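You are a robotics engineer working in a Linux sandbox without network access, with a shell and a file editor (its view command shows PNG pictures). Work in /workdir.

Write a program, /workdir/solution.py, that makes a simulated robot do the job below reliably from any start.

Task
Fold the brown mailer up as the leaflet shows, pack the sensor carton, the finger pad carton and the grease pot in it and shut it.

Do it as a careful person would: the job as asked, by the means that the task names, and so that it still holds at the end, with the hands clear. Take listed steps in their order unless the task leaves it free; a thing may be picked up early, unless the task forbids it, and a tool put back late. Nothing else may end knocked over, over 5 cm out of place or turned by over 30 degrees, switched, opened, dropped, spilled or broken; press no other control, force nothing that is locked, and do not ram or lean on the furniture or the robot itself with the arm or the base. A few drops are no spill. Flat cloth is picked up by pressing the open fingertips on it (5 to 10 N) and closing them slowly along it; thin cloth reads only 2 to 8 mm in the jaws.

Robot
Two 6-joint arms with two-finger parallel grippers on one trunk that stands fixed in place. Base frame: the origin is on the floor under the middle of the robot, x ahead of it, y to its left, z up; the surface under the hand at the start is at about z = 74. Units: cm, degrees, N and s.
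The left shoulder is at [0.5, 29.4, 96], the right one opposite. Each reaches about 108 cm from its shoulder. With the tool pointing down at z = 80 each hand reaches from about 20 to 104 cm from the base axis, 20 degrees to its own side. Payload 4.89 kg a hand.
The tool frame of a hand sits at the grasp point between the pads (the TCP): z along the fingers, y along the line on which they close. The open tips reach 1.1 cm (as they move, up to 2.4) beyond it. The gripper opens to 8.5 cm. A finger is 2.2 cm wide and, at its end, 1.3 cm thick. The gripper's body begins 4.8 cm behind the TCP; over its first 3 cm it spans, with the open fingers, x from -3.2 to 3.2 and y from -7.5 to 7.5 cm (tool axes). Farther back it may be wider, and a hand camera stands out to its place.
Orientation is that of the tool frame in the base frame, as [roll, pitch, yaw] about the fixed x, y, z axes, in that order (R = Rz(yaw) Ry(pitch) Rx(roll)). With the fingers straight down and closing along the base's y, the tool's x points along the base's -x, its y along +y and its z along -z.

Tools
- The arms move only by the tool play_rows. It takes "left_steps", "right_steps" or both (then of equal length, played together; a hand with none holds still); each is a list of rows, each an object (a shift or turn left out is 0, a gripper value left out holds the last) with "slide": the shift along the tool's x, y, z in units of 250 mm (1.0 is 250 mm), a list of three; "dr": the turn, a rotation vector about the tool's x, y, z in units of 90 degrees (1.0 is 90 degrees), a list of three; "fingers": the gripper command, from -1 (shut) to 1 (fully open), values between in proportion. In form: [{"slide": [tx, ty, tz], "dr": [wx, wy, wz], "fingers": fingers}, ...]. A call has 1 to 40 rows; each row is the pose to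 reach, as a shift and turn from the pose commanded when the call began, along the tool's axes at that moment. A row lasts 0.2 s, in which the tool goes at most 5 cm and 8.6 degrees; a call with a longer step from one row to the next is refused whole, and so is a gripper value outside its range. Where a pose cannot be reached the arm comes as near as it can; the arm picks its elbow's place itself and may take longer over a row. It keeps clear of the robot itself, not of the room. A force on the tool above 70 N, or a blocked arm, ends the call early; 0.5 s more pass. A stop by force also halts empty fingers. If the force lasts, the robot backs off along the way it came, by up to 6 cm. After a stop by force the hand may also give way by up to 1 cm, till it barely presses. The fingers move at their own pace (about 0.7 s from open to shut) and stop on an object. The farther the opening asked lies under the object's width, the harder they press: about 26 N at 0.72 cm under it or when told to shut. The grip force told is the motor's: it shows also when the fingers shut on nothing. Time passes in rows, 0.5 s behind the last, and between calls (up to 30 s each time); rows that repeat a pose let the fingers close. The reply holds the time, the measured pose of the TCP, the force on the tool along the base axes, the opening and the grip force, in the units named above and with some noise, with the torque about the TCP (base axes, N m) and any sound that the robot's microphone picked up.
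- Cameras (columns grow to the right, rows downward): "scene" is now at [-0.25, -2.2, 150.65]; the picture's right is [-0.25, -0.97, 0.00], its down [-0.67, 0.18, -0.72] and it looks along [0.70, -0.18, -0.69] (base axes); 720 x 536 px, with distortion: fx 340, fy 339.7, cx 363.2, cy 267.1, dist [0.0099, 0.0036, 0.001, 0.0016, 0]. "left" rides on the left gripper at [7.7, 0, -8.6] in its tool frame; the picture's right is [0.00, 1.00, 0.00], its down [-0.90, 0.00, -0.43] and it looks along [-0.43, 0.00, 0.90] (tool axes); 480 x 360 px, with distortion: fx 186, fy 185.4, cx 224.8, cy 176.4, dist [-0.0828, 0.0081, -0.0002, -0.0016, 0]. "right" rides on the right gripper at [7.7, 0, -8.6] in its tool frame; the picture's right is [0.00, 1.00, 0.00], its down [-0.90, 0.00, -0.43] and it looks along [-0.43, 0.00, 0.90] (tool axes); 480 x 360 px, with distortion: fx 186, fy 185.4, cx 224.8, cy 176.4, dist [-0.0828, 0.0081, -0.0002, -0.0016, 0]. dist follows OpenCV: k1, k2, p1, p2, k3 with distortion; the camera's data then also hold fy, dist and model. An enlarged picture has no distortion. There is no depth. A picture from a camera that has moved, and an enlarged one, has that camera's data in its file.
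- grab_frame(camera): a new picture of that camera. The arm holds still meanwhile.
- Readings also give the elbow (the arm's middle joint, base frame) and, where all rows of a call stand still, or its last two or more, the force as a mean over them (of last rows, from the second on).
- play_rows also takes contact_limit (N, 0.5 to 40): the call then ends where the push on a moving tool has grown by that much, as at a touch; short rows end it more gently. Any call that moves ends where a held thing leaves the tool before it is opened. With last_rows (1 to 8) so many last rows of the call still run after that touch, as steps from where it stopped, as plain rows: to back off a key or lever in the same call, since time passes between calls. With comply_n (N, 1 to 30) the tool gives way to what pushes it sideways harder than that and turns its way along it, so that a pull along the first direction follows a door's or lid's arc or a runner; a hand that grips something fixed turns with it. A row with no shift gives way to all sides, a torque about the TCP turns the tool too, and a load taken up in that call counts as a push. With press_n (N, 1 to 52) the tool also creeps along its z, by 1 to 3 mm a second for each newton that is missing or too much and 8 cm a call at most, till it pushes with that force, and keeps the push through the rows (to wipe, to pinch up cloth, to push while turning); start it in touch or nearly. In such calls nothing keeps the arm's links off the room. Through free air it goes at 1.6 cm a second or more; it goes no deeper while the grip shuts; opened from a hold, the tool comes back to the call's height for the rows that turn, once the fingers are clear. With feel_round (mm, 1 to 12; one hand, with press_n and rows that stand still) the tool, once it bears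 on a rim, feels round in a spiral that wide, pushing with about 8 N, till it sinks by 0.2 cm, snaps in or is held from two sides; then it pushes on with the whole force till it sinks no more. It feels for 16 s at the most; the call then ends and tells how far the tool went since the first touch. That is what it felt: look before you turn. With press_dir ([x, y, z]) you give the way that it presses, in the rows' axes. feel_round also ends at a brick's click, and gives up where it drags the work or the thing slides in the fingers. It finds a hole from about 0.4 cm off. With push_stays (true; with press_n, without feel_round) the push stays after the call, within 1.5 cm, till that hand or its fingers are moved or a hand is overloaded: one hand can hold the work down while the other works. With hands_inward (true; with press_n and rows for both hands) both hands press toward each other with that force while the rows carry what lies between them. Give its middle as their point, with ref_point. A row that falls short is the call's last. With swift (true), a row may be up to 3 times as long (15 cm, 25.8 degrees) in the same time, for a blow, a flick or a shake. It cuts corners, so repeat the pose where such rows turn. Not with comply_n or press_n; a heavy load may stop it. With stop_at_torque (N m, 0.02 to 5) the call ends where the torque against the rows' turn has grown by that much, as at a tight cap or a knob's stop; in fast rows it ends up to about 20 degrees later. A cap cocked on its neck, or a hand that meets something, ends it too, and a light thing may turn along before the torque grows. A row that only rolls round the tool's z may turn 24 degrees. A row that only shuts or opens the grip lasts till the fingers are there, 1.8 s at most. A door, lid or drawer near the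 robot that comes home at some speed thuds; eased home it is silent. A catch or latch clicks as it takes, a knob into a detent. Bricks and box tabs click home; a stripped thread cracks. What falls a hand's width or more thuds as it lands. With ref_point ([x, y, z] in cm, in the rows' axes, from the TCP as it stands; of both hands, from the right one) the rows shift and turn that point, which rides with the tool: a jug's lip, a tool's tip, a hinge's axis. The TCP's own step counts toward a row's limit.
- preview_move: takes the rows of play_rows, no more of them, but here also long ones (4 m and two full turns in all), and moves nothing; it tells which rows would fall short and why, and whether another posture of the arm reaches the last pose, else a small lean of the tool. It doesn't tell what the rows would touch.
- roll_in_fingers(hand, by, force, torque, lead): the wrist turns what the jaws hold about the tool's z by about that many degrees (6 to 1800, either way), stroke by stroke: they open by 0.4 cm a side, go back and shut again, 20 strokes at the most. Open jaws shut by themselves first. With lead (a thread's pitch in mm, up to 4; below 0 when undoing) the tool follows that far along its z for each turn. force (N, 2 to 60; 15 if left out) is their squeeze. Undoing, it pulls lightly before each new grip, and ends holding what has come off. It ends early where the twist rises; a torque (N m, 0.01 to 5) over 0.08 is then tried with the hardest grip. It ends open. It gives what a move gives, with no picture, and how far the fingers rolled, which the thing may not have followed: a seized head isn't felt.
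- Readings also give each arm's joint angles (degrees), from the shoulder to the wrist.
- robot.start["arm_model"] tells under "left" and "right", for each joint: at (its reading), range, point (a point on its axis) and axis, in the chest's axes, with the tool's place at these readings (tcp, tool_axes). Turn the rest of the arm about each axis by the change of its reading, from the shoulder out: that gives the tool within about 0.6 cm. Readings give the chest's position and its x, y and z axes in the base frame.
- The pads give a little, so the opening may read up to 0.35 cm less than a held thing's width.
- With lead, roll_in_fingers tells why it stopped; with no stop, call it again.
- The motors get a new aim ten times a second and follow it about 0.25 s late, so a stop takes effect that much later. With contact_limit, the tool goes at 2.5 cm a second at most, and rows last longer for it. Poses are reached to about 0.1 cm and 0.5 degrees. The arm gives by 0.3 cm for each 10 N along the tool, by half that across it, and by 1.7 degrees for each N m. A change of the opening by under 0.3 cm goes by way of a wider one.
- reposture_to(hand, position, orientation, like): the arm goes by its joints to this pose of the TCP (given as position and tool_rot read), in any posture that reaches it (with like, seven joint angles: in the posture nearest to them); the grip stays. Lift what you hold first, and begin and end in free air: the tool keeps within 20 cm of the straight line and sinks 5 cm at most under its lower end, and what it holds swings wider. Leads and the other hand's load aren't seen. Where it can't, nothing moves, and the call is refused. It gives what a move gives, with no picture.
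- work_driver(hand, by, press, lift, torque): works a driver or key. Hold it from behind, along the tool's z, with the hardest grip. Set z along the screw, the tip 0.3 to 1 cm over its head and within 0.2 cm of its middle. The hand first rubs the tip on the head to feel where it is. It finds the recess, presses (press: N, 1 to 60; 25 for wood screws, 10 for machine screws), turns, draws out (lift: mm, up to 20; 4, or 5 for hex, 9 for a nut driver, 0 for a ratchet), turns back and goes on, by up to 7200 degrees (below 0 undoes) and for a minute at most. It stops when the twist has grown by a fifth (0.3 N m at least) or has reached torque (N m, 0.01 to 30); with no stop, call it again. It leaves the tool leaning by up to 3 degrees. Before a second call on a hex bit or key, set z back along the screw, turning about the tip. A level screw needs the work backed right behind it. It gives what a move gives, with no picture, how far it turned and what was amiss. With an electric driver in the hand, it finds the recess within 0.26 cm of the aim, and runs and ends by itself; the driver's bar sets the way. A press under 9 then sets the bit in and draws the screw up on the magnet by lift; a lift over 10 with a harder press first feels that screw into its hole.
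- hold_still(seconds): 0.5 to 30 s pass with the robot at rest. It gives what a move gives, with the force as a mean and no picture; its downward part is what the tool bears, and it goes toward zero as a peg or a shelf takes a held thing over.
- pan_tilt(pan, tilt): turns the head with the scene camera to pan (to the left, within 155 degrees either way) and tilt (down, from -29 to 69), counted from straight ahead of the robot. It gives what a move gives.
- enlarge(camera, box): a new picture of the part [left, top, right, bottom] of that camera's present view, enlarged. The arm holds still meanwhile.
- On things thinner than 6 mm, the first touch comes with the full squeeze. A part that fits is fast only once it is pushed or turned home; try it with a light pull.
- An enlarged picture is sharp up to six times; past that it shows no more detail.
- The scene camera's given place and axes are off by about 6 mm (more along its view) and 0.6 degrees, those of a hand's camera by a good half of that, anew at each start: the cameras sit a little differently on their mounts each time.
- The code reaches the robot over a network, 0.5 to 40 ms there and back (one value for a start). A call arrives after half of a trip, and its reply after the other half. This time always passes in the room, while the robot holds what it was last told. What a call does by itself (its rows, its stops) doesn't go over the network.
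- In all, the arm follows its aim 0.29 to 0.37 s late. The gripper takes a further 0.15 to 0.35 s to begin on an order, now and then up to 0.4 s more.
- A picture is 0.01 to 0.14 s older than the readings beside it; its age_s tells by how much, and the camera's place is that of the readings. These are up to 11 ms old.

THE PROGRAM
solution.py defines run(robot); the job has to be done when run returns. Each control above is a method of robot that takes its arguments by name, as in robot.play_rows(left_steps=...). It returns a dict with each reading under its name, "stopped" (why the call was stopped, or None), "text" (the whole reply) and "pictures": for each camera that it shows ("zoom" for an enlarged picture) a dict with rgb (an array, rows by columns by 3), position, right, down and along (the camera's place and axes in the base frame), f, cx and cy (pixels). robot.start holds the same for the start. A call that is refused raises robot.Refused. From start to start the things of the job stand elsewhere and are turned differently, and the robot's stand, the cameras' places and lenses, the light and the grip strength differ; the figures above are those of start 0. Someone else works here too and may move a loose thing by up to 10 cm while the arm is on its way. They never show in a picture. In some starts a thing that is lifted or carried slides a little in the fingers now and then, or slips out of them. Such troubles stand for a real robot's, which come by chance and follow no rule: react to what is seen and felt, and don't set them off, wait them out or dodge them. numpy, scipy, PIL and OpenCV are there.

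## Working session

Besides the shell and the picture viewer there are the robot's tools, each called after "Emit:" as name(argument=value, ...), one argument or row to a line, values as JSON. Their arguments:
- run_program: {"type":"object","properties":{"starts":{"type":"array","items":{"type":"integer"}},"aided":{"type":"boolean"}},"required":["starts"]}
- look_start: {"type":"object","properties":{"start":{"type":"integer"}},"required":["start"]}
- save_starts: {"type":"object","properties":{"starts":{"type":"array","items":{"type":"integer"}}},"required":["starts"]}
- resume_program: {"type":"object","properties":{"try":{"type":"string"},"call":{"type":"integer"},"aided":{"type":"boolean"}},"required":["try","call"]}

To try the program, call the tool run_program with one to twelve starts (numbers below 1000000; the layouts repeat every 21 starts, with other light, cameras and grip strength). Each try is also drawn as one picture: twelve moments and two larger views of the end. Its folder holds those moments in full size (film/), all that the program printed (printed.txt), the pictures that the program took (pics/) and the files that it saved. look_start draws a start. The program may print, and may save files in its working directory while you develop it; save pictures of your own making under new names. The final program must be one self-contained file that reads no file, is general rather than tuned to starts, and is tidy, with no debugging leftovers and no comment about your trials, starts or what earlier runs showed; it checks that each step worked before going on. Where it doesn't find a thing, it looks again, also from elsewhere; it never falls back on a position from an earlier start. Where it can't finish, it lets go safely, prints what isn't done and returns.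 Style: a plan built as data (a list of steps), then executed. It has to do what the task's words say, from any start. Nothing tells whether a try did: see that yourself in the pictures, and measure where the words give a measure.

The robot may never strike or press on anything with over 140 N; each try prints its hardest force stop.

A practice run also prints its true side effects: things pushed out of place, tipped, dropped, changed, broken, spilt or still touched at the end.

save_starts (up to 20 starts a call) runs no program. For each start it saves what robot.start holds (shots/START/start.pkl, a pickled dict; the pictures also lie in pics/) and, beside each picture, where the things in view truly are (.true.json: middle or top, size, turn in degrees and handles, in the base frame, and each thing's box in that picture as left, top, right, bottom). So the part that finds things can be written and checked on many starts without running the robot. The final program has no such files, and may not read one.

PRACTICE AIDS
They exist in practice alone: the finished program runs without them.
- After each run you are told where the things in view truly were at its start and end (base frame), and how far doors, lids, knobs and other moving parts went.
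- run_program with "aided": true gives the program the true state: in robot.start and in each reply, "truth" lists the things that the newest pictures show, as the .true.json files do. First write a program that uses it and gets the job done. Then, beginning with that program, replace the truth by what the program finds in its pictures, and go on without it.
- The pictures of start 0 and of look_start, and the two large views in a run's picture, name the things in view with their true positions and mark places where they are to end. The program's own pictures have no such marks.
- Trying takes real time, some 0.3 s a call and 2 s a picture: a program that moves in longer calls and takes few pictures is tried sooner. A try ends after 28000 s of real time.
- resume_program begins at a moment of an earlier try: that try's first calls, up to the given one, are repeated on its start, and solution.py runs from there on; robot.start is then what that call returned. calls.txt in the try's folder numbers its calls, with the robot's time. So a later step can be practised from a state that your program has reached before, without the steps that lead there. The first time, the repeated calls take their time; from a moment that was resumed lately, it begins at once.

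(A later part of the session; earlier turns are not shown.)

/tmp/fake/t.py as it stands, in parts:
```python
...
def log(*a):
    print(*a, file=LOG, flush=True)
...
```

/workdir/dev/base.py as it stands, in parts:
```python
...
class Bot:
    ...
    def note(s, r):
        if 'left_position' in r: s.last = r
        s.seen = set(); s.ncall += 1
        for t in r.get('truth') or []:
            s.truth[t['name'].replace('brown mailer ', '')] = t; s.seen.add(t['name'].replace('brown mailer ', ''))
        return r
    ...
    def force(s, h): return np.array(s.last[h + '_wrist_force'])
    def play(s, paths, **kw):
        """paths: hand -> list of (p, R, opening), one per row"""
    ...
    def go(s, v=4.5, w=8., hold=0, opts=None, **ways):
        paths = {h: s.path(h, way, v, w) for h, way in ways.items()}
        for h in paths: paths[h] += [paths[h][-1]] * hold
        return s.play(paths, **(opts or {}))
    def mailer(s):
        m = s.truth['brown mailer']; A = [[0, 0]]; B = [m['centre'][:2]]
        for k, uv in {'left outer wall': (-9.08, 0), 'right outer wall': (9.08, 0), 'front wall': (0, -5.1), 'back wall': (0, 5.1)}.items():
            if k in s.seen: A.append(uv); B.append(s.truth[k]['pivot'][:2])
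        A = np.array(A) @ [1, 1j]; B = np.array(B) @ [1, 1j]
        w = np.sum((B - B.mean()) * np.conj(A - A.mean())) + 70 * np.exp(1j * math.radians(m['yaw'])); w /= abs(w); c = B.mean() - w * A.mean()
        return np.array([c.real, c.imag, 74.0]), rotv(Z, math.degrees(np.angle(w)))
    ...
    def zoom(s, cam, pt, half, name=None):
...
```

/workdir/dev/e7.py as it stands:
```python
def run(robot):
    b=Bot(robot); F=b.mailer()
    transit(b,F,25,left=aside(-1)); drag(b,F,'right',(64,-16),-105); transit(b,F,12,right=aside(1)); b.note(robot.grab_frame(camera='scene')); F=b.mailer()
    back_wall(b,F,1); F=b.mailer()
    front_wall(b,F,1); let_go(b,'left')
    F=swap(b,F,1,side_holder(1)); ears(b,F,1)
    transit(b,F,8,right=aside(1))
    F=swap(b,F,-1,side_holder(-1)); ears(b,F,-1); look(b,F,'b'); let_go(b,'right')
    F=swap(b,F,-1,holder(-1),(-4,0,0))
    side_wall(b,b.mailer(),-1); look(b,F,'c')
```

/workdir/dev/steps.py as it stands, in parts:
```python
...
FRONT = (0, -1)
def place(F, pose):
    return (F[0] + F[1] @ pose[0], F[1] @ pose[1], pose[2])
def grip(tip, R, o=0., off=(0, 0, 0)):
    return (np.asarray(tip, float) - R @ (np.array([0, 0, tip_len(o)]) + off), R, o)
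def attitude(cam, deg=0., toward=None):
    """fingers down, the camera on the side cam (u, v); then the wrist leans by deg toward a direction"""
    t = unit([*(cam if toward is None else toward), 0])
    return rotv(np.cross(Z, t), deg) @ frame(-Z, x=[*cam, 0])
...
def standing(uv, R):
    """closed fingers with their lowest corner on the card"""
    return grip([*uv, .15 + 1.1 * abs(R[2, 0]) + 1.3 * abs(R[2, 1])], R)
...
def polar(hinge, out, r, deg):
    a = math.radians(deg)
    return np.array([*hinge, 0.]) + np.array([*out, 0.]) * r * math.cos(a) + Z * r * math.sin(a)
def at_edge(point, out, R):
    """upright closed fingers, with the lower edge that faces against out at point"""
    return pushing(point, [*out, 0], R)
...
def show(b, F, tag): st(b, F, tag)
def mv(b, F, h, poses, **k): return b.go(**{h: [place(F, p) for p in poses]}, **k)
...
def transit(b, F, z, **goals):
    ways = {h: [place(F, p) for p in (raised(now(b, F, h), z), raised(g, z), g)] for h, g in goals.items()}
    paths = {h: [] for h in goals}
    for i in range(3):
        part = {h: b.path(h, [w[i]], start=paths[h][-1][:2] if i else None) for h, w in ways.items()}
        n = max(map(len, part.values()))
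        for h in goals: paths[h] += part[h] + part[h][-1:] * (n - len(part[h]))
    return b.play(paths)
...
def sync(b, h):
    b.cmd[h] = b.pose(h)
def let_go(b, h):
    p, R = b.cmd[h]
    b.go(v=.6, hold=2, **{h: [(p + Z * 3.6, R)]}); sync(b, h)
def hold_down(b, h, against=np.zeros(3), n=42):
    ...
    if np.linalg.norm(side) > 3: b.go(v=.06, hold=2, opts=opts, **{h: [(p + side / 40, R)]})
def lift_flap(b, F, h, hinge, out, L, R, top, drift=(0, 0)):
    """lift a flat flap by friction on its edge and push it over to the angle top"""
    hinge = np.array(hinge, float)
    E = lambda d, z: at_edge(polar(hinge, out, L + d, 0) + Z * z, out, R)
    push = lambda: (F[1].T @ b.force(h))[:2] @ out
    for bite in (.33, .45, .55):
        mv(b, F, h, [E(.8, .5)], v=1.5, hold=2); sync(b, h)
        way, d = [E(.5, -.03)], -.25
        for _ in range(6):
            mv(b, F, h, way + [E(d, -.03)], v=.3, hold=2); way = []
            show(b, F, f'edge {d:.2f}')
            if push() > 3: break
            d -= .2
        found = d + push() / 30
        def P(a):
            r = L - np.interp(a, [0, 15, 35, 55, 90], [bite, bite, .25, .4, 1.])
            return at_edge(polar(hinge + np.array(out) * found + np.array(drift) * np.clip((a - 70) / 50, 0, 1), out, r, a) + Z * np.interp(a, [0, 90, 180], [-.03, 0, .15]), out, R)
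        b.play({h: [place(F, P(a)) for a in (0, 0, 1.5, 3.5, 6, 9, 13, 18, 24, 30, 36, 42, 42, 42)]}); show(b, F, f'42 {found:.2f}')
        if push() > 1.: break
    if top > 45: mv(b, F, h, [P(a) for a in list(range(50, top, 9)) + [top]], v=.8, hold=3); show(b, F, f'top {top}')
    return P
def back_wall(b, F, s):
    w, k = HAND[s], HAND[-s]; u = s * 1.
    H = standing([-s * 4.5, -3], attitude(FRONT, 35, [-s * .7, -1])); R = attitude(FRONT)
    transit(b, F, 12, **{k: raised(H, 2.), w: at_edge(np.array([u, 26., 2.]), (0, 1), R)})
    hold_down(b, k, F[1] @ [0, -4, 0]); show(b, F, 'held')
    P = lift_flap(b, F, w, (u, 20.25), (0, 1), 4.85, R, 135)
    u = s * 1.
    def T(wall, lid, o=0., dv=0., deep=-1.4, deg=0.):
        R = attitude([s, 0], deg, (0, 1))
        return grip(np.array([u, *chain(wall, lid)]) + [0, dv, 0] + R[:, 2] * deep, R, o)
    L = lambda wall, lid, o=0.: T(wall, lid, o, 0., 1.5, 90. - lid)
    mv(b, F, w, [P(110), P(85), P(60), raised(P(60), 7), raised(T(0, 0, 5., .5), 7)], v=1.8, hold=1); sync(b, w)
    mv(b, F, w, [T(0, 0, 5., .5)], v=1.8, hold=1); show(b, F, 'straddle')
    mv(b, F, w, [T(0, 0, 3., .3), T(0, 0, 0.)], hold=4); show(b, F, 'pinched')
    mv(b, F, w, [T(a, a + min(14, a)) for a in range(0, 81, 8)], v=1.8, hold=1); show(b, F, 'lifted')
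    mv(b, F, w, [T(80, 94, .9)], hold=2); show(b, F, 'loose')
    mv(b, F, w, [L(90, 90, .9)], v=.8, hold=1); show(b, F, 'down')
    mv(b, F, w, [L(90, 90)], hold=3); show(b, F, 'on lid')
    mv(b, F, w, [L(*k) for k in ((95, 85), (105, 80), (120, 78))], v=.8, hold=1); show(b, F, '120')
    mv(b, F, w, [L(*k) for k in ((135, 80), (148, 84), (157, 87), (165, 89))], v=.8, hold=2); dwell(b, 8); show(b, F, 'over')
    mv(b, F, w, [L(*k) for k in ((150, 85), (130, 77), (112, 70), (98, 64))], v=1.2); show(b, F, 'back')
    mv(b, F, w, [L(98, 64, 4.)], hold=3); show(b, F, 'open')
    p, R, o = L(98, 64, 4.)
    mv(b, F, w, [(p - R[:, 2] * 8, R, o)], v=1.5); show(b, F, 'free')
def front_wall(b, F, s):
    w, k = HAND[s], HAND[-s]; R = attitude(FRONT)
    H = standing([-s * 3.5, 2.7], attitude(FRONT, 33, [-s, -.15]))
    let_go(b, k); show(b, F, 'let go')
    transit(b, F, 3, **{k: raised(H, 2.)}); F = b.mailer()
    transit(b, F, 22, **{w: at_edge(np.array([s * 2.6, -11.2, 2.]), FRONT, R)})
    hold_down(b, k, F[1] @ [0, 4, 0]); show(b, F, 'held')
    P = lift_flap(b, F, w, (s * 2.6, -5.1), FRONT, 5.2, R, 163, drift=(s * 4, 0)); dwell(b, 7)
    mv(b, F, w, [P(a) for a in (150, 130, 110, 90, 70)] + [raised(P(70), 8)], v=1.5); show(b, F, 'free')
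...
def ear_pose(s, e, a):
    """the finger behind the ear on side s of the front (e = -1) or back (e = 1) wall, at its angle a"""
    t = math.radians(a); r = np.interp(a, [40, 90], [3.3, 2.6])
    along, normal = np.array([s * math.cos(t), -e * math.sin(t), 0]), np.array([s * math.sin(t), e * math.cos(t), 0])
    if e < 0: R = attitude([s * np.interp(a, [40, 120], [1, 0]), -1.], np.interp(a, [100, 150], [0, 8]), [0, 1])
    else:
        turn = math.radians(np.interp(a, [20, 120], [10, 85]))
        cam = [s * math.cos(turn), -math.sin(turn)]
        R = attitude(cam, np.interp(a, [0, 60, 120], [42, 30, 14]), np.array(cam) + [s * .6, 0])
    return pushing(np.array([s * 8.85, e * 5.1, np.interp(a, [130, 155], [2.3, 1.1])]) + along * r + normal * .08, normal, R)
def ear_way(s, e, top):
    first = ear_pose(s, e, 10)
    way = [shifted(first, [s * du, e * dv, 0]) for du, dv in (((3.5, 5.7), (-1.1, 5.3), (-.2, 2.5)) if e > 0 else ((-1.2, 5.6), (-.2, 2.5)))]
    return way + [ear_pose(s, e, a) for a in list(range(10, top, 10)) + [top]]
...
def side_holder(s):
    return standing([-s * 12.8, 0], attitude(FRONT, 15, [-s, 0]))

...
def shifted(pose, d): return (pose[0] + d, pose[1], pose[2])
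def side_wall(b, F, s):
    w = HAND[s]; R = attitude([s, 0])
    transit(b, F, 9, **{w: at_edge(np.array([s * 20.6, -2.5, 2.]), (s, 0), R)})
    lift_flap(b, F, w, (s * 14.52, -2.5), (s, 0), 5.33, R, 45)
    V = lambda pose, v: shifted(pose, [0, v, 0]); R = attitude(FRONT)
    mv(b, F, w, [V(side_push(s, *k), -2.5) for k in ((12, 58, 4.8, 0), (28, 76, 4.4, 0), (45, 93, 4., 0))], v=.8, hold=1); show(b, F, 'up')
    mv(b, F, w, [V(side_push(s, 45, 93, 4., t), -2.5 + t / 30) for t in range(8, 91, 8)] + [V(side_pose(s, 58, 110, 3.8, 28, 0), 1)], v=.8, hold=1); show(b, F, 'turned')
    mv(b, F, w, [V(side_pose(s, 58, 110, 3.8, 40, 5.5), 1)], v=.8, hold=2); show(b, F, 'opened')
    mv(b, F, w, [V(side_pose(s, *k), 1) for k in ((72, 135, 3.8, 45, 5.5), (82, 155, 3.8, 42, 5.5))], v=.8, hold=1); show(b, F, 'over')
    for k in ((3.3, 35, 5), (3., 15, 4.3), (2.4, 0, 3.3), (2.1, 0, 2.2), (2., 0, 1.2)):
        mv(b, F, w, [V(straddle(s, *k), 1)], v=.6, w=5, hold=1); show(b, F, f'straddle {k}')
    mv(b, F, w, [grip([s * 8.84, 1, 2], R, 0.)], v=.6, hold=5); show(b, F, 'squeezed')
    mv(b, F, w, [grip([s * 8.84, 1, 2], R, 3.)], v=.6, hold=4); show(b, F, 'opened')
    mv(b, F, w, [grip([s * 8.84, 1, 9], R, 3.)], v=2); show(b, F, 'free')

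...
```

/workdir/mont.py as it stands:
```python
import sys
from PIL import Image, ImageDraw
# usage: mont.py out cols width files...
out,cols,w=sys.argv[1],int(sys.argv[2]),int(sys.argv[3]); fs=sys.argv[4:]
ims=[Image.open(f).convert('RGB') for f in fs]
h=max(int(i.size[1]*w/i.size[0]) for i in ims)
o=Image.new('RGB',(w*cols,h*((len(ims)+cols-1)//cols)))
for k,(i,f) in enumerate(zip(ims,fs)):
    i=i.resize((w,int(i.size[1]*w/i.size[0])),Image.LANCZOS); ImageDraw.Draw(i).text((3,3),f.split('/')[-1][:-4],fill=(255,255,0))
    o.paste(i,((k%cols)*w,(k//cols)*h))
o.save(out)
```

View /workdir/runs/019_start10/film.png

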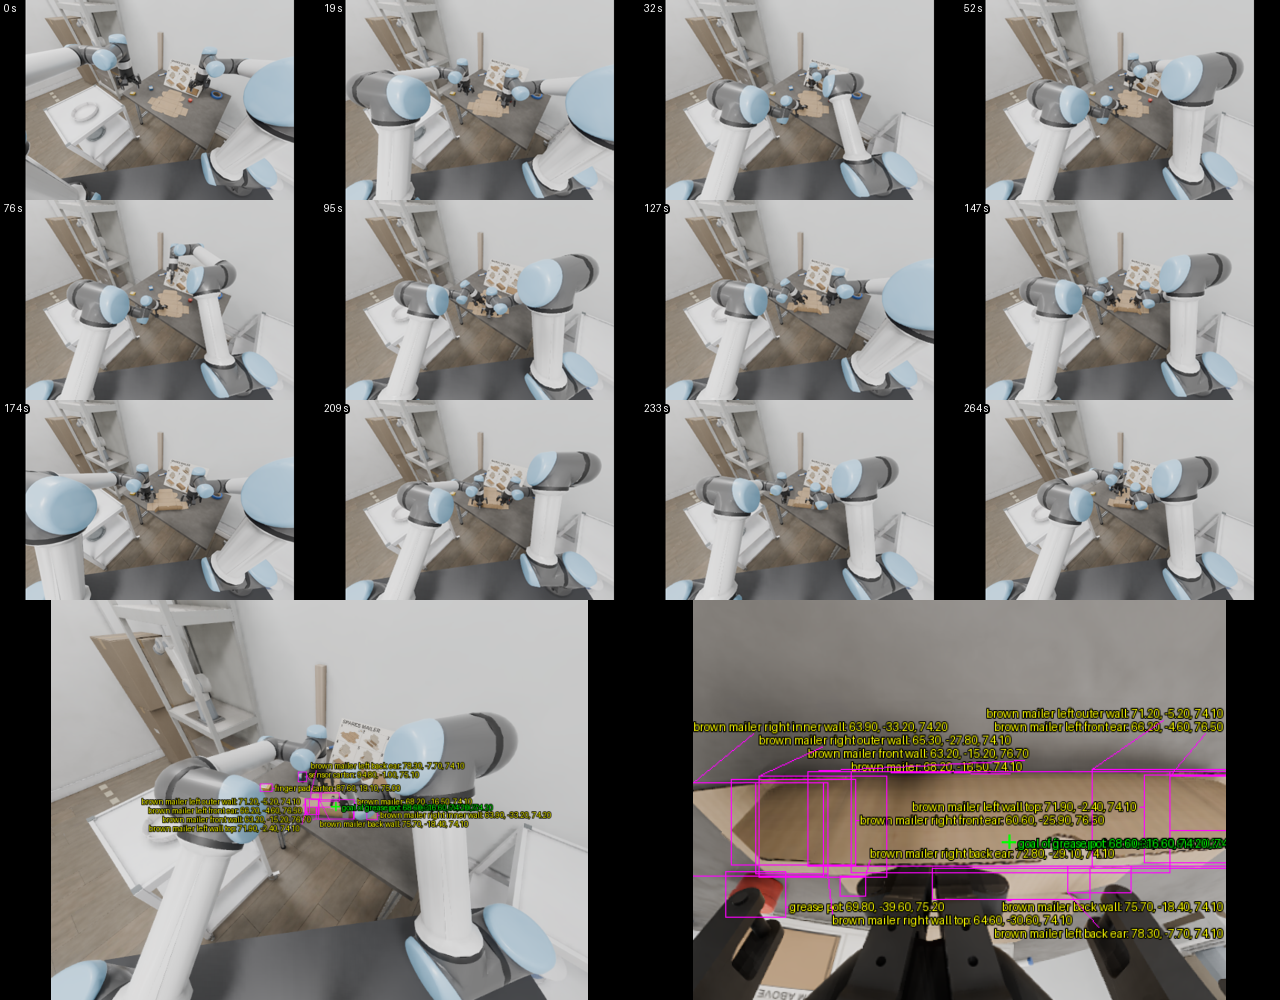

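```bash
cd /workdir && cat dev/kin.py dev/model.py dev/fake.py dev/t2.py dt mk lg; python3 -c "import mujoco" ; nproc; free -g | head -2
```

```text
SIDE = {'left': 1., 'right': -1.}
def arm_links(h, p, R):
    """Joint places of an arm for a tool pose: (reach to spare in cm, wrist roll, wrist bend, points)"""
    s = SIDE[h]; B = np.array([6., 42. * s, 96.]); z = R[:, 2]
    W = p - 24.2 * z; d = W - B; rho = math.hypot(d[0], d[1])
    th = math.atan2(d[1], d[0]) + s * math.asin(min(1., 13.4 / rho))
    r = np.array([math.cos(th), math.sin(th), 0.]); n = np.array([-r[1], r[0], 0.])
    a6 = np.cross(z, n); bend = np.linalg.norm(a6); a6 /= bend
    W2 = W - 10 * a6; W1 = W2 + s * 12.7 * n
    x, y = (W1 - B) @ r, W1[2] - B[2]; D = math.hypot(x, y)
    lift = math.atan2(y, x) + math.acos(np.clip((42.5 ** 2 + D * D - 39.2 ** 2) / (85 * D), -1, 1))
    E = B + 42.5 * (r * math.cos(lift) + Z * math.sin(lift)) - s * .7 * n
    roll = s * math.degrees(math.atan2(np.cross(-a6, R[:, 0]) @ -z, -a6 @ R[:, 0]))
    fore = math.atan2(W1[2] - E[2], (W1 - E) @ r)
    j5 = math.degrees(math.atan2(a6[2], a6 @ r) - fore) + 90
    return dict(spare=81.7 - D, roll=roll, bend=math.degrees(math.asin(min(1., bend))), j5=j5, B=B, E=E, W1=W1, W2=W2, W=W, n=n * s, a6=a6)
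def hand_balls(o):
    t = tip_len(o); w = o / 2
    b = [(0, 0, -8.5, 3.9), (0, 0, -5.5, 2.2), (7.7, 0, -9.3, 2.4), (7.7, 1., -9.3, 2.2), (7.7, -1., -9.3, 2.2), (5, 0, -11, 1.6), (-4.2, 0, -7.8, 2.), (-4.2, 0, -10, 2.)]
    for s in (1, -1):
        b += [(0, s * (w + .5), t - 1., 1.2), (0, s * (w + .6), t - 2.8, 1.3), (0, s * (w + 1.6), t - 5., 1.7), (0, s * 5.9, -3., 1.7), (0, s * 5.9, -5.3, 1.7), (0, s * 5.6, -7.3, 1.7), (0, s * (w / 2 + 1), -4., 2.)]
    return np.array(b, float)
def arm_balls(h, p, R, o):
    k = arm_links(h, p, R); out = []
    for a, b, rad, n in [(k['B'] - 13.8 * k['n'], k['E'] - 13.1 * k['n'], 5.8, 8), (k['E'] - 13.1 * k['n'], k['E'], 5.8, 3), (k['E'], k['W1'], 4.4, 10), (k['W1'] + 2 * k['n'], k['W2'], 4.4, 5), (k['W2'] - 2.5 * k['a6'], k['W'], 4.4, 5), (k['W'] - 2.5 * R[:, 2], p - 11 * R[:, 2], 4.3, 6)]:
        out.append(np.column_stack([np.linspace(a, b, n), np.full(n, rad)]))
    hb = hand_balls(o)
    out.append(np.column_stack([p + hb[:, :3] @ R.T, hb[:, 3]]))
    return np.vstack(out), k
def gap(A, B):
    return float((np.linalg.norm(A[:, None, :3] - B[None, :, :3], axis=2) - A[:, None, 3] - B[None, :, 3]).min())
def check(b, paths):
    n = max(len(v) for v in paths.values()); o = dict(b.open); worst = dict(gap=99, spare=99, roll=0); prev = {}
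    for i in range(n):
        balls = {}
        for h in HANDS:
            v = paths.get(h); p, R, oo = v[min(i, len(v) - 1)] if v else (*b.cmd[h], None)
            if oo is not None: o[h] = oo
            balls[h], k = arm_balls(h, p, R, o[h])
            if v:
                worst['spare'] = min(worst['spare'], k['spare']); worst['roll'] = max(worst['roll'], abs(k['roll']), 999 if abs(k['roll'] - prev.get(h, k['roll'])) > 90 else 0); prev[h] = k['roll']
        worst['gap'] = min(worst['gap'], gap(balls['left'], balls['right']))
    return worst

def _mirror(half): return half + [(-u, v) for u, v in half[::-1]]
EAR = [(8.85, 5.3), (13.15, 5.3), (13.55, 5.75), (13.55, 8.5), (11.05, 10.0), (8.85, 10.15)]
WING = [(8.27, 10.6), (9.5, 11.0), (10.5, 11.85), (11.9, 13.6), (12.7, 15.0), (12.7, 18.45), (8.27, 20.0)]
# name: parent, a point of the crease, its axis, outline on the flat blank
PANELS = {
    'base': (None, None, None, _mirror([(9.08, -5.1), (9.08, 5.1)])),
    'front wall': ('base', (0, -5.1), (-1, 0), _mirror([(8.85, -5.1), (8.85, -10.3), (1.1, -10.3), (.8, -9.5), (.01, -9.2)])),
    'back wall': ('base', (0, 5.1), (1, 0), _mirror([(8.85, 5.1), (8.85, 10.28)])),
    'lid': ('back wall', (0, 10.28), (1, 0), _mirror([(8.27, 10.28), (8.27, 20.25)])),
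    'tuck flap': ('lid', (0, 20.25), (1, 0), _mirror([(7.9, 20.25), (7.9, 22.9), (7.6, 24.0), (6.8, 24.8), (5.7, 25.1)])),
}
for _h, _s in (('left', -1), ('right', 1)):
    for _n, _p, _u, _o in (('front ear', 'front wall', 8.85, [(u, -v) for u, v in EAR]), ('back ear', 'back wall', 8.85, EAR), ('lid wing', 'lid', 8.27, WING),
                           ('outer wall', 'base', 9.08, [(9.08, -5.22), (14.28, -5.22), (14.28, 5.22), (9.08, 5.22)]),
                           ('wall top', _h + ' outer wall', 14.28, [(14.28, -4.95), (14.76, -4.95), (14.76, 4.95), (14.28, 4.95)]),
                           ('inner wall', _h + ' wall top', 14.76, [(14.76, -4.95), (19.85, -4.63), (19.85, 4.63), (14.76, 4.95)])):
        PANELS[f'{_h} {_n}'] = (_p, (_s * _u, 0), (0, -_s), [(_s * u, v) for u, v in _o])
def panel_poses(ang):
    out = {}
    for name, (parent, pt, ax, _) in PANELS.items():
        if parent is None: out[name] = (np.eye(3), np.zeros(3)); continue
        R0, t0 = out[parent]; q = np.array([*pt, .075]); R = rotv([*ax, 0], ang.get(name, 0.))
        out[name] = (R0 @ R, R0 @ (q - R @ q) + t0)
    return out
def panel_polys(ang):
    return {n: np.array([(u, v, .075) for u, v in PANELS[n][3]]) @ R.T + t for n, (R, t) in panel_poses(ang).items()}
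"""dry run of solution.py against a robot that merely follows"""
import sys,json,glob,pickle,numpy as np,os,importlib.util
from scipy.spatial.transform import Rotation as Rot
s=sys.argv[1]
class Fake:
    class Refused(Exception): pass
    def __init__(me):
        me.start=pickle.load(open(f'/workdir/shots/{s}/start.pkl','rb')); T={}
        for f in glob.glob(f'/workdir/shots/{s}/pics/*.true.json'):
            for t in json.load(open(f))['things']: T[t['name']]=t
        me.start['truth']=list(T.values()); 
        if len(sys.argv)>2:
            x,y,a=map(float,sys.argv[2:5]); me.start['truth']=[dict(name='brown mailer',centre=[x,y,74.1],yaw=a,tilt=0)]
        me.r=dict(me.start); me.r['text']='t:'
        me.r['pictures']=dict(me.r['pictures'],zoom=me.r['pictures']['scene'])
    def play_rows(me,**k):
        me.r=dict(me.r)
        for h in ('left','right'):
            rows=k.get(h+'_steps')
            if not rows: continue
            assert len(rows)<=40
            p=np.array(me.r[h+'_position']); R=Rot.from_euler('xyz',me.r[h+'_tool_rot'],degrees=True)
            a=np.zeros(3); Q=Rot.identity()
            for row in rows:
                q=Rot.from_rotvec(np.array(row['dr'])*np.pi/2)
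                assert np.linalg.norm(np.array(row['slide'])-a)*25<=5.001,'long'; assert (Q.inv()*q).magnitude()<=np.radians(8.601),('turn',np.degrees((Q.inv()*q).magnitude()))
                a=np.array(row['slide']); Q=q
                if 'fingers' in row: me.r[h+'_opening']=(row['fingers']+1)*4.25
            me.r[h+'_position']=(p+R.apply(a*25)).tolist(); me.r[h+'_tool_rot']=(R*Q).as_euler('xyz',degrees=True).tolist()
        me.r['t']+=.5+.2*len(k.get('left_steps') or k['right_steps'])
        return me.r
    def __getattr__(me,n): return lambda **k: me.r
os.makedirs('/tmp/fake',exist_ok=True); os.chdir('/tmp/fake')
spec=importlib.util.spec_from_file_location('sol','/workdir/solution.py'); m=importlib.util.module_from_spec(spec); spec.loader.exec_module(m)
m.run(Fake()); print('dry run ok'); os.system('grep CHECK /tmp/fake/log.txt')
s=1
base={'back wall':88,'lid':-33,'tuck flap':36,'front wall':91,'left back ear':90,'right back ear':-35,'left front ear':90,'right front ear':-35}
H=side_holder(s); print('holder',hits(H,base,.8,('left outer wall',)))
FS=[(np.array([64,-16,74.]),rotv(Z,-112)),(np.array([50,22,74.]),rotv(Z,-90))]
def gaps(W,H,s):
    out=[]
    for F in FS:
        for q in (1,-1):
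            Ms=np.diag([q,1,1.]); My=np.diag([1,q,1.])
            A,k=arm_balls(HAND[s*q],*place(F,(Ms@W[0],Ms@W[1]@My,W[2]))); B,k2=arm_balls(HAND[-s*q],*place(F,(Ms@H[0],Ms@H[1]@My,H[2])))
            out.append((gap(A,B),k['spare'],-abs(k['roll']),k['bend']))
    return np.round(np.min(out,0),1)
for e,n in((1,'right back ear'),(-1,'right front ear')):
    for a in (10,30,60,90,110,130,145,155,165):
        ang=dict(base); ang[n]=a
        if e<0: ang['right back ear']=90
        W=ear_pose(s,e,a); print(e,a,hits(W,ang,.4,(n,)),gaps(W,H,s))
H=holder(s); ang=dict(base,**{'right back ear':90,'right front ear':90,'left outer wall':90,'left wall top':90,'left inner wall':90}); print(hits(H,ang,.8,('base',)))
for k in ((3.3, 35, 5), (3., 15, 4.3), (2.4, 0, 3.3), (2.1, 0, 2.2), (2., 0, 1.2)):
    W=shifted(straddle(s,*k),[0,1,0]); print(k,hits(W,ang,.4),gaps(W,H,s))
#!/bin/bash
cd /tmp/fake; cat /workdir/dev/{base,kin,model,design,steps}.py /workdir/$1 > t.py; python3 t.py
#!/bin/bash
cat "$@" > /workdir/solution.py; python3 -m py_compile /workdir/solution.py
#!/bin/bash
d=$(ls -d /workdir/runs/* | tail -${2:-1} | head -1); echo $d; tail -n ${1:-60} $d/log.txt | cut -c1-250 | sed -e 's/stopped in row/stop/' 
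2
               total        used        free      shared  buff/cache   available
Mem:               3           0           3           0           0           3
```

```bash
cd /workdir && python3 - <<'E'
s=open('dev/steps.py').read()
a=s.index('def lift_flap'); e=s.index('def back_wall')
s=s[:a]+'''def lift_flap(b, F, h, hinge, out, L, R, top, drift=(0, 0)):
    """crease a flat flap by friction on its edge, then get under it and push it over to the angle top"""
    hinge = np.array(hinge, float); out = np.array(out, float)
    E = lambda d, z: at_edge(polar(hinge, out, L + d, 0) + Z * z, out, R)
    push = lambda: (F[1].T @ b.force(h))[:2] @ out
    for bite in (.35, .47, .6):
        mv(b, F, h, [E(.8, .5)], v=1.5, hold=2); sync(b, h)
        way, d = [E(.5, -.03)], -.25
        for _ in range(6):
            mv(b, F, h, way + [E(d, -.03)], v=.3, hold=2); way = []
            if push() > 3: break
            d -= .2
        found = d + push() / 30; pivot = hinge + out * found
        arc = lambda a: at_edge(polar(pivot, out, L - bite, a) - Z * .03, out, R)
        b.play({h: [place(F, arc(a)) for a in (0, 0, 1.5, 3.5, 6, 9, 13, 18, 24, 30, 36, 42, 42, 42)]}); show(b, F, f'42 {found:.2f}')
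        mv(b, F, h, [shifted(arc(42), [*out * 1.2, -.8]), E(found + .7, 1.), E(found + .5, .1)], v=1., hold=1); show(b, F, 'let down')
        def P(a):
            q = polar(pivot + np.array(drift) * np.clip((a - 70) / 50, 0, 1), out, L - (a > 90), a)
            q[2] = max(.1, q[2] - np.interp(a, [45, 90], [.7, 1.]) * (a <= 90) + np.interp(a, [90, 180], [0, .15]))
            return at_edge(q, out, R)
        b.play({h: [place(F, P(a)) for a in (0, 8, 13, 18, 24, 30, 36, 43, 50, 50, 50, 50)]}); show(b, F, '50')
        if push() > 1.: break
    if top > 50: mv(b, F, h, [P(a) for a in list(range(58, top, 8)) + [top]], v=.8, hold=3); show(b, F, f'top {top}')
    return P
'''+s[e:]
s=s.replace("R, 163, drift","R, 157, drift")
s=s.replace('''    if e < 0: R = attitude([s * np.interp(a, [40, 120], [1, 0]), -1.],''','''    if e < 0: R = attitude([s * np.interp(a, [-20, 40, 120], [0, 1, 0]), -1.],''')
s=s.replace('''    way = [shifted(first, [s * du, e * dv, 0]) for du, dv in (((3.5, 5.7), (-1.1, 5.3), (-.2, 2.5)) if e > 0 else ((-1.2, 5.6), (-.2, 2.5)))]''',
'''    way = [shifted(first, [s * du, dv, 0]) for du, dv in ((3.5, 5.7), (-1.1, 5.3), (-.2, 2.5))] if e > 0 else [ear_pose(s, e, a) for a in range(-70, 10, 10)]''')
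s=s.replace('''    return standing([-s * 12.8, 0], attitude(FRONT, 15, [-s, 0]))''','''    return grip([-s * 12.8, 0, .15 + 1.1 * math.sin(math.radians(15))], attitude([-s, 0], 15), 7.)''')
s=s.replace('''    b.go(v=.6, hold=2, **{h: [(p + Z * 3.6, R)]}); sync(b, h)''','''    for _ in range(2):
        if not b.go(v=.6, hold=2, **{h: [(p + Z * 3.6, R)]})['stopped']: break
    sync(b, h)''')
s=s.replace("(s, 0), 5.33, R, 45)","(s, 0), 5.33, R, 50)")
s=s.replace("((12, 58, 4.8, 0), (28, 76, 4.4, 0), (45, 93, 4., 0))","((12, 62, 4.3, 0), (28, 78, 4., 0), (45, 93, 3.8, 0))")
open('dev/steps.py','w').write(s)
E
./mk dev/base.py dev/kin.py dev/model.py dev/steps.py dev/e7.py && python3 dev/fake.py 10 64 -16 -105
```

```text
CHECK {'gap': 0.16928171030599826, 'spare': 33.95227659234518, 'roll': 28.130683745131755}
CHECK {'gap': 0.42854288314746136, 'spare': 34.08176154464255, 'roll': 27.65367394722762}
dry run ok
```

Emit:
run_program(
  starts=[10],
  aided=true,
)

```text
start 10: the program ran to its end; ended at 288 s after 106 calls; force stops 0; side effects: spares box is still touched; picture: runs/020_start10/film.png
truly, at the start (base frame, cm): brown mailer middle [66.2, -15.5, 74.1], turned -122.0 degrees; sensor carton middle [94.8, -1.0, 75.1], turned -81.0 degrees; brown mailer inside top [66.5, -15.7, 74.2], turned -122.0 degrees; finger pad carton middle [87.6, 19.1, 75.0], turned 163.0 degrees; grease pot middle [69.8, -39.6, 75.2], turned -21.0 degrees; brown mailer right inner wall middle [57.0, -30.2, 74.1], turned to -0.0 degrees (shut 90.0, open 0.0); brown mailer right wall top middle [58.5, -27.8, 74.1], turned to -0.0 degrees (shut 90.0, open 0.0); brown mailer right outer wall middle [60.0, -25.4, 74.1], turned to -0.0 degrees (shut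 90.0, open 0.0); brown mailer right back ear middle [66.7, -28.9, 74.1], turned to 0.0 degrees (shut 90.0, open 0.0); brown mailer right front ear middle [53.9, -20.9, 74.1], turned to -0.0 degrees (shut 90.0, open 0.0); brown mailer right lid wing middle [73.9, -32.3, 74.1], turned to 0.0 degrees (shut 90.0, open 0.0); brown mailer back wall middle [72.7, -19.6, 74.1], turned to -0.0 degrees (shut 90.0, open 0.0); brown mailer front wall middle [59.7, -11.4, 74.1], turned to 0.0 degrees (shut 90.0, open 0.0); brown mailer lid middle [79.1, -23.6, 74.1], turned to -0.0 degrees (shut 90.0, open 0.0); brown mailer left front ear middle [65.6, -2.2, 74.1], turned to -0.0 degrees (shut 90.0, open 0.0); brown mailer tuck flap middle [85.3, -27.5, 74.1], turned to -0.0 degrees (shut 90.0, open 0.0)
truly, at the end (base frame, cm): brown mailer middle [67.2, -14.7, 74.1], turned -92.0 degrees; sensor carton middle [94.8, -1.0, 75.1], turned -81.0 degrees; brown mailer inside top [67.6, -14.7, 74.2], turned -92.0 degrees; finger pad carton middle [87.6, 19.1, 75.0], turned 163.0 degrees; grease pot middle [69.8, -39.6, 75.2], turned -21.0 degrees; brown mailer front wall middle [62.1, -14.5, 76.7], turned to 89.5 degrees (shut 90.0, open 0.0); brown mailer right front ear middle [63.2, -25.0, 76.5], turned to 43.2 degrees (shut 90.0, open 0.0); brown mailer right back ear middle [70.1, -23.6, 76.8], turned to 92.0 degrees (shut 90.0, open 0.0); brown mailer right outer wall middle [66.7, -26.4, 74.1], turned to 0.1 degrees (shut 90.0, open 0.0); brown mailer back wall middle [72.6, -14.9, 76.7], turned to 82.1 degrees (shut 90.0, open 0.0); brown mailer left back ear middle [71.1, -4.9, 76.8], turned to 61.4 degrees (shut 90.0, open 0.0); brown mailer left lid wing middle [77.2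, -4.9, 82.7], turned to -10.5 degrees (shut 90.0, open 0.0); brown mailer right wall top middle [66.6, -29.2, 74.1], turned to 4.7 degrees (shut 90.0, open 0.0); brown mailer left front ear middle [62.6, -3.5, 76.5], turned to 1.3 degrees (shut 90.0, open 0.0); brown mailer left outer wall middle [67.6, -3.0, 74.1], turned to 0.4 degrees (shut 90.0, open 0.0); brown mailer lid middle [76.5, -15.0, 82.8], turned to -36.7 degrees (shut 90.0, open 0.0)
truly, parts that move: brown mailer right inner wall turns from 90 (shut) to 0 (open) degrees: -0 at the start, -0 to 1.8 on the way, 0.8 at the end; brown mailer right wall top turns from 90 (shut) to 0 (open) degrees: -0 at the start, -0 to 13.5 on the way, 4.7 at the end; brown mailer right outer wall turns from 90 (shut) to 0 (open) degrees: -0 at the start, -15.7 to 0.1 on the way, 0.1 at the end; brown mailer right back ear turns from 90 (shut) to 0 (open) degrees: 0 at the start, -41.8 to 159.1 on the way, 92 at the end; brown mailer right front ear turns from 90 (shut) to 0 (open) degrees: -0 at the start, -43.2 to 75.2 on the way, 43.2 at the end; brown mailer right lid wing turns from 90 (shut) to 0 (open) degrees: 0 at the start, 0 to 0.2 on the way, 0.1 at the end; brown mailer back wall turns from 90 (shut) to 0 (open) degrees: -0 at the start, -0 to 162.1 on the way, 82.1 at the end; brown mailer front wall turns from 90 (shut) to 0 (open) degrees: 0 at the start, 0 to 153.4 on the way, 89.5 at the end
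```

```bash
cd /workdir && cat > lg <<'E'
#!/usr/bin/env python3
import sys,glob,re
n=int(sys.argv[1]) if len(sys.argv)>1 else 60; k=int(sys.argv[2]) if len(sys.argv)>2 else 1
d=sorted(glob.glob('/workdir/runs/*'))[-k]; print(d)
L=open(d+'/log.txt').read().split('\n')[:-1]; last={}; out=[]
for l in L:
    m=re.match(r'(#\d+ \d+s .*?) (l:.*?\] F\[.*?\]) (r:.*?\] F\[.*?\])(.*) (M=.*)',l)
    if not m: out.append(l[:200]); continue
    o=[m[1]]
    for key,t in (('l',m[2]),('r',m[3])):
        v=[float(x) for x in re.findall(r'-?\d+\.\d+',t)]
        if key not in last or max(abs(a-b) for a,b in zip(v[:3],last[key][:3]))>.15 or max(abs(a-b) for a,b in zip(v[3:],last[key][3:]))>2.5: o.append(t); last[key]=v
    o.append(re.sub(r'[A-Z]+=-?\d+\??','',m[4]).strip())
    for a,v,q in re.findall(r'([A-Z]+)=(-?\d+)(\??)',m[4]):
        if not q and abs(int(v)-last.get(a,0))>=2: o.append(f'{a}={v}'); last[a]=int(v)
    v=[float(x) for x in re.findall(r'-?\d+\.?\d*',m[5])]
    if 'M' not in last or max(abs(a-b) for a,b in zip(v[:3],last['M'][:3]))>.25 or max(abs(a-b) for a,b in zip(v[3:],last['M'][3:]))>1.5: o.append(m[5]); last['M']=v
    out.append(' '.join(x for x in o if x))
print('\n'.join(out[-n:]))
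E
./lg 200
```

```text
/workdir/runs/020_start10
#4 10s pressed l:[-16.88 -8.12 14.07] F[0.0 0.0 0.2] r:[11.72 0.11 0.10] F[2.9 -2.7 29.7] M=[66.2, -15.5, 74.1] -122.0 t0
[-0.34555117 -0.05093516  0.01      ]
#5 14s dragged l:[-19.59 -0.83 14.07] F[-0.6 0.0 -0.1] r:[11.35 -0.00 0.10] F[-6.6 -6.0 30.9] M=[64.1, -15.7, 74.1] -106.0 t0
[-0.61458898  0.05272938 -0.35      ]
#7 17s free r:[11.30 -0.06 3.61] F[-0.0 0.1 0.1]
#12 29s held l:[-4.46 -3.07 0.73] F[0.6 -4.0 40.9] r:[0.99 27.16 2.16] F[0.4 -1.0 0.1]
#16 38s 42 -0.17 r:[1.06 24.88 3.04] F[2.8 6.3 3.6] TF=40
#17 40s let down r:[0.95 26.52 0.16] F[0.7 0.9 -0.3] TF=17
#18 43s 50 r:[1.02 24.47 2.94] F[1.4 4.3 0.9] TF=47
#19 47s top 135 r:[1.06 18.48 2.73] F[-0.4 1.4 -0.1] TF=138
#21 53s straddle r:[0.93 20.69 1.51] F[1.5 0.5 0.0] TF=72
#22 55s pinched r:[0.89 20.20 1.46] F[-1.7 -0.7 0.5] TF=90
#23 60s lifted r:[0.77 5.25 16.58] F[-7.4 0.5 -0.2] BW=84 L=8 TF=-2
#24 62s loose r:[0.86 5.50 16.69] F[0.5 1.2 3.2] BW=81 TF=12
#25 64s down r:[0.98 5.19 13.79] F[0.2 -0.3 -0.6] BW=85 L=6 TF=4
#26 66s on lid r:[0.98 5.23 13.78] F[-0.6 2.7 0.6] BW=87 L=4
#27 68s 120 r:[0.96 4.50 13.25] F[3.8 1.3 5.7] BW=113 L=-33 TF=-2
#29 80s over r:[0.88 0.25 10.21] F[0.5 0.0 7.0] BW=162 LBE=-75 L=-73
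#30 82s back r:[0.93 8.07 12.79] F[-2.0 0.7 2.5] BW=99 LBE=-42 L=-36 TF=1
#31 84s open BW=92 TF=21
#32 86s free r:[0.94 11.71 20.10] F[0.4 -0.3 0.1]
#33 88s let go l:[-4.46 -3.10 2.13] F[0.2 0.6 0.2]
#38 102s held l:[-3.48 2.79 0.50] F[1.9 2.7 41.2] r:[2.57 -12.23 2.03] F[1.0 0.5 -0.3] RBE=-42
#41 109s 42 -0.07 r:[2.72 -10.08 3.34] F[5.4 -8.2 2.5] BW=90 FW=40
#42 110s let down r:[2.59 -11.90 0.24] F[0.8 0.1 0.2] FW=15
#43 114s 50 r:[2.67 -9.78 3.45] F[1.6 -10.0 7.1] FW=44
#44 118s top 157 r:[6.71 -2.28 2.11] F[1.0 -2.6 7.1] FW=152 LFE=-31 RFE=-31 M=[64.1, -15.8, 74.1] -104.0 t0
#46 130s free r:[2.74 -7.94 8.03] F[-1.1 0.4 -0.9] FW=91 LFE=-21 RFE=-21
#53 146s held l:[-12.82 -0.10 0.31] F[0.4 -3.6 41.2] r:[16.85 -8.29 14.12] F[-0.0 -0.3 -0.2] LWT=3
#56 161s ear 1 1 r:[7.22 3.17 0.76] F[0.7 -0.2 0.7] BW=85 RBE=159
#57 164s free r:[8.74 1.78 7.59] F[-0.3 -0.2 -0.3] RBE=92
#60 177s ear 1 -1 l:[-13.37 0.08 -0.23] F[-10.2 0.6 39.2] r:[8.33 -2.98 1.38] F[24.0 -0.7 10.3] FW=94 LFE=-31 RFE=48 ROW=-2 RWT=2 M=[66.4, -14.3, 74.2] -97.0 t0
#61 180s free l:[-13.19 -0.21 -0.42] F[-6.1 -6.5 40.1] r:[8.72 -1.84 7.59] F[0.3 -0.3 0.9] FW=88 LBE=-46 LOW=3 RFE=25 ROW=-5 M=[67.1, -14.3, 74.6] -94.0 t3
#70 199s held l:[-16.86 -8.32 13.96] F[-0.3 0.3 0.1] r:[13.20 -0.14 0.26] F[-2.8 1.6 41.5] BW=87 FW=123 LFE=-22 LWT=1 RFE=27 RIW=2 ROW=-16 RWT=13 M=[68.0, -14.3, 74.6] -92.0 t3
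#73 214s ear -1 1 l:[-7.45 3.31 0.86] F[-5.5 0.7 3.8] r:[13.34 -0.63 -2.16] F[0.6 -0.7 17.3] BW=78 LBE=102 LLW=-11 LOW=1 RFE=75 RWT=5 M=[66.1, -17.0, 74.1] -89.0 t0
#74 216s free l:[-8.82 1.91 7.50] F[0.1 1.0 -0.4] LBE=61
#77 229s ear -1 -1 l:[-7.70 -3.34 0.90] F[-0.7 1.3 -0.9] FW=92 LFE=1
#78 232s free l:[-8.71 -1.91 7.40] F[-0.4 -0.2 -0.4]
#87 249s held l:[-17.17 -7.53 13.90] F[-0.7 -0.5 0.7] r:[4.78 -1.50 0.39] F[-1.8 0.0 41.6] BW=83 FW=90 RFE=43 M=[67.2, -14.6, 74.1] -92.0 t0
#91 260s 42 -0.09 l:[-19.31 -2.51 3.41] F[-3.2 -0.0 1.7] LIW=33 LWT=14
#92 262s let down l:[-21.48 -2.53 0.02] F[-0.4 -0.5 0.9] LIW=12
#93 265s 50 l:[-19.14 -2.54 3.47] F[-2.2 -0.2 1.3] LIW=36
#94 268s up l:[-13.97 -2.60 7.94] F[-0.2 -0.6 -0.1] LIW=18
#95 272s turned l:[-11.85 0.96 7.93] F[0.9 1.0 -0.3]
#96 274s opened l:[-13.71 0.88 6.03] F[0.1 0.0 -0.1]
#97 276s over l:[-8.21 0.93 5.43] F[-0.3 -0.6 0.4] LBE=71
#98 278s straddle (3.3, 35, 5) l:[-7.21 0.96 4.73] F[0.4 0.7 1.1] LBE=84
#99 280s straddle (3.0, 15, 4.3) l:[-7.11 0.87 3.57] F[-0.2 0.1 0.7]
#100 281s straddle (2.4, 0, 3.3) l:[-7.54 0.95 2.32] F[-0.3 -0.3 0.4] LBE=86
#101 282s straddle (2.1, 0, 2.2) l:[-8.14 0.90 2.14] F[-0.1 -0.2 -0.3]
#102 283s straddle (2.0, 0, 1.2) l:[-8.62 0.88 2.07] F[0.2 0.7 0.7]
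#103 285s squeezed l:[-8.80 0.95 2.05] F[1.4 -0.4 -0.5] LBE=89
#104 287s opened LBE=70
#105 288s free l:[-8.87 0.88 9.03] F[-0.8 0.1 -0.3] LBE=61
```

```bash
cd /workdir && ls runs/020_start10 runs/020_start10/film; sed -n 50,75p runs/020_start10/calls.txt | cut -c1-200; python3 mont.py m0.png 2 640 runs/020_start10/b.png runs/020_start10/c.png runs/020_start10/film/*0[67]*
```

```text
runs/020_start10:
b.png
c.png
calls.txt
film
film.png
log.txt
pics
printed.txt
solution.py

runs/020_start10/film:
00_0s.png
01_21s.png
02_34s.png
03_53s.png
04_79s.png
05_100s.png
06_135s.png
07_157s.png
08_189s.png
09_214s.png
10_254s.png
11_288s.png
50 138.5 s play_rows
51 141.3 s play_rows
52 143.6 s play_rows
53 145.8 s play_rows
54 150.3 s play_rows
55 156.6 s play_rows
56 161.1 s hold_still
57 163.5 s play_rows
58 165.3 s play_rows
59 172.7 s play_rows
60 177.2 s hold_still
61 179.6 s play_rows
62 181.2 s play_rows
63 183.2 s play_rows
64 185.4 s play_rows
65 188.9 s play_rows
66 188.9 s grab_frame
67 192.8 s play_rows
68 195.5 s play_rows
69 197.8 s play_rows
70 199.4 s play_rows
71 202.6 s play_rows
72 209.1 s play_rows
73 213.6 s hold_still
74 216.0 s play_rows
75 217.9 s play_rows
```

View /workdir/m0.png

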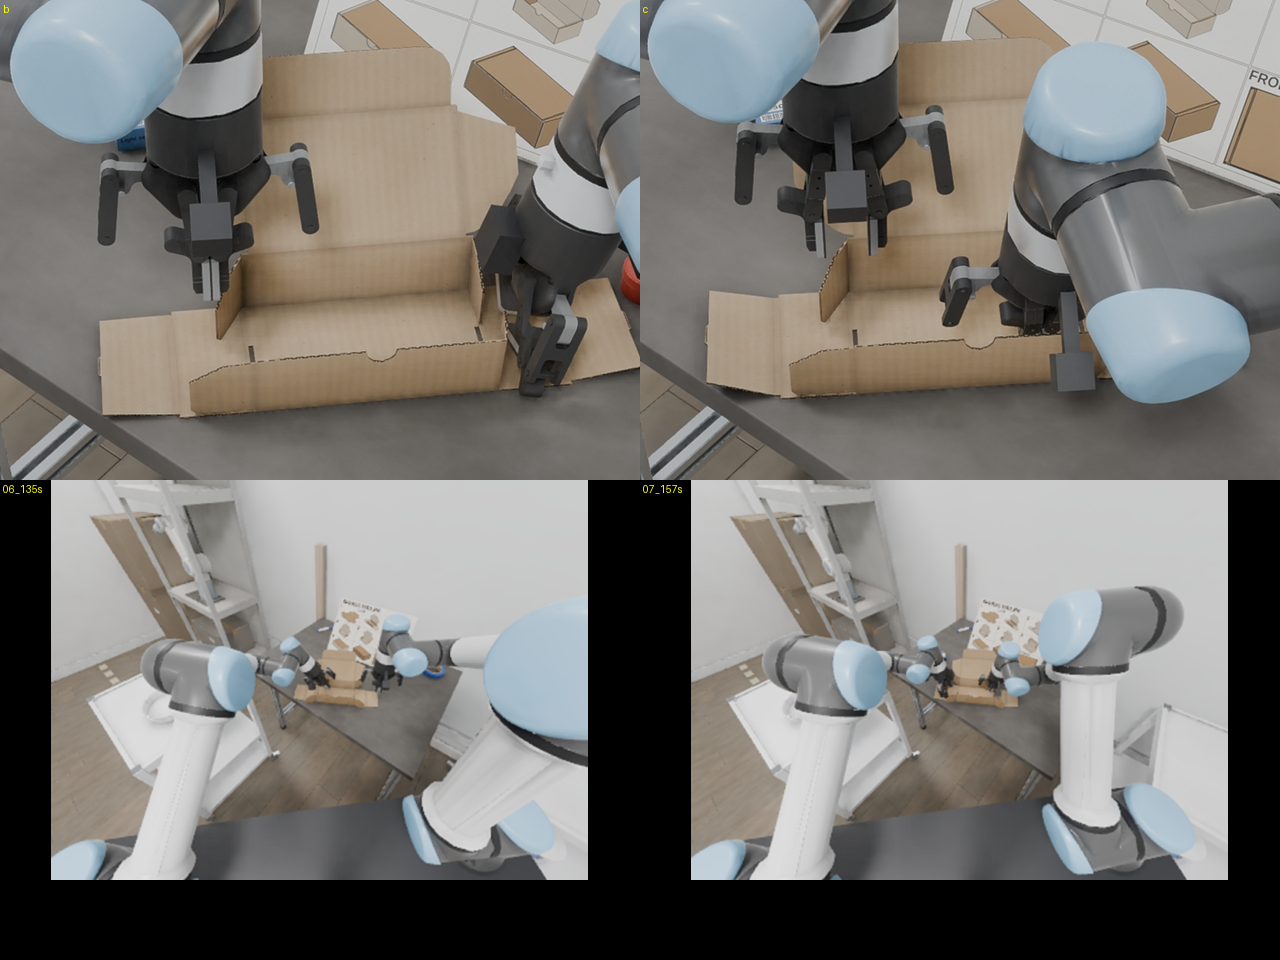

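```bash
cd /workdir && grep -n -A22 "^def ear_pose" runs/018_start10/solution.py | cut -c1-220; grep -n "ear" runs/018_start10/log.txt | cut -c1-230
```

```text
315:def ear_pose(s, e, a):
316-    """the finger behind the ear on side s of the front (e = -1) or back (e = 1) wall, at its angle a"""
317-    t = math.radians(a); r = np.interp(a, [40, 90], [3.3, 2.6])
318-    along, normal = np.array([s * math.cos(t), -e * math.sin(t), 0]), np.array([s * math.sin(t), e * math.cos(t), 0])
319-    if e < 0: R = attitude([s, -1.], np.interp(a, [90, 150], [0, 8]), [s, 0])
320-    else:
321-        turn = math.radians(np.interp(a, [20, 120], [10, 85]))
322-        cam = [s * math.cos(turn), -math.sin(turn)]
323-        R = attitude(cam, np.interp(a, [0, 60, 120], [42, 30, 14]), np.array(cam) + [s * .6, 0])
324-    return pushing(np.array([s * 8.85, e * 5.1, 2.3]) + along * r + normal * .08, normal, R)
325-def ear_way(s, e, top):
326-    first = ear_pose(s, e, 10)
327-    way = [shifted(first, [s * du, e * dv, 0]) for du, dv in (((3.5, 5.7), (-1.1, 5.3), (-.2, 2.5)) if e > 0 else ((-1.2, 5.6), (-.2, 2.5)))]
328-    return way + [ear_pose(s, e, a) for a in list(range(10, top, 10)) + [top]]
329-def holder(s):
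330-    return standing([-s * 5.2, -1.2], attitude(FRONT, 14, [-s * .6, -1]))
331-
332-def ears(b, F, s, top=165):
333-    w = HAND[s]
334-    for e in (1, -1):
335-        way = ear_way(s, e, top)
336-        transit(b, F, 8, **{w: way[0]})
337-        mv(b, F, w, way[1:], v=1.2, hold=2); dwell(b, 4); show(b, F, f'ear {s} {e}')
25:#49 143s ear 1 1 l:[-5.22 -1.21 0.34] F[0.0 -1.3 40.2] r:[7.28 3.15 1.78] F[-0.3 -1.3 0.5]  BW=83 FW=92 LBE=-43 LFE=-26 L=-36? RBE=156 RFE=-26 TF=35? M=[63.9, -15.3, 74.1] -117.0 t0
27:#53 157s ear 1 -1 l:[-5.23 -1.19 0.34] F[-1.0 -0.3 40.9] r:[6.47 -2.74 1.97] F[0.4 -0.1 0.4]  BW=83 FW=82 LBE=-42 LFE=-26 L=-36? RBE=91 RFE=159 TF=35? M=[63.9, -15.3, 74.1] -117.0 t0
30:#66 191s ear -1 1 l:[-7.25 3.37 1.76] F[-0.5 -0.6 -0.1] r:[5.11 -0.73 0.35] F[1.0 -1.8 41.2]  BW=78 FW=88 LBE=157 LFE=-26 L=-36? RBE=91 RFE=80 TF=35? M=[63.3, -15.0, 74.1] -119.0 t0
32:#70 206s ear -1 -1 l:[-6.48 -2.52 2.13] F[-0.1 -0.5 0.5] r:[5.11 -0.72 0.35] F[0.3 -1.2 41.6]  BW=77 FW=82 LBE=92 LFE=153 L=-36? RBE=91 RFE=79 TF=35? M=[63.3, -15.0, 74.1] -119.0 t0
```

```bash
cd /workdir && cat > dev/e8.py <<'E'
def run(robot):
    b=Bot(robot); b.note(robot.grab_frame(camera='scene')); F=b.mailer(); s=1; e=-1; w='right'
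    b.open['right']=0.
    way=ear_way(s,e,165)
    transit(b,F,8,right=way[0]); show(b,F,'start')
    for a in (-40,-20,-10,0,10,20,30,40,50,60,70,90):
        mv(b,F,w,[ear_pose(s,e,a)],v=1.,hold=2); show(b,F,f'a {a}')
        if np.linalg.norm(b.force(w))>12: break
    b.zoom('scene',F[0]+F[1]@[11,-4,2],7,'z1')
E
./mk dev/base.py dev/kin.py dev/model.py dev/steps.py dev/e8.py
```

```text
(no output)
```

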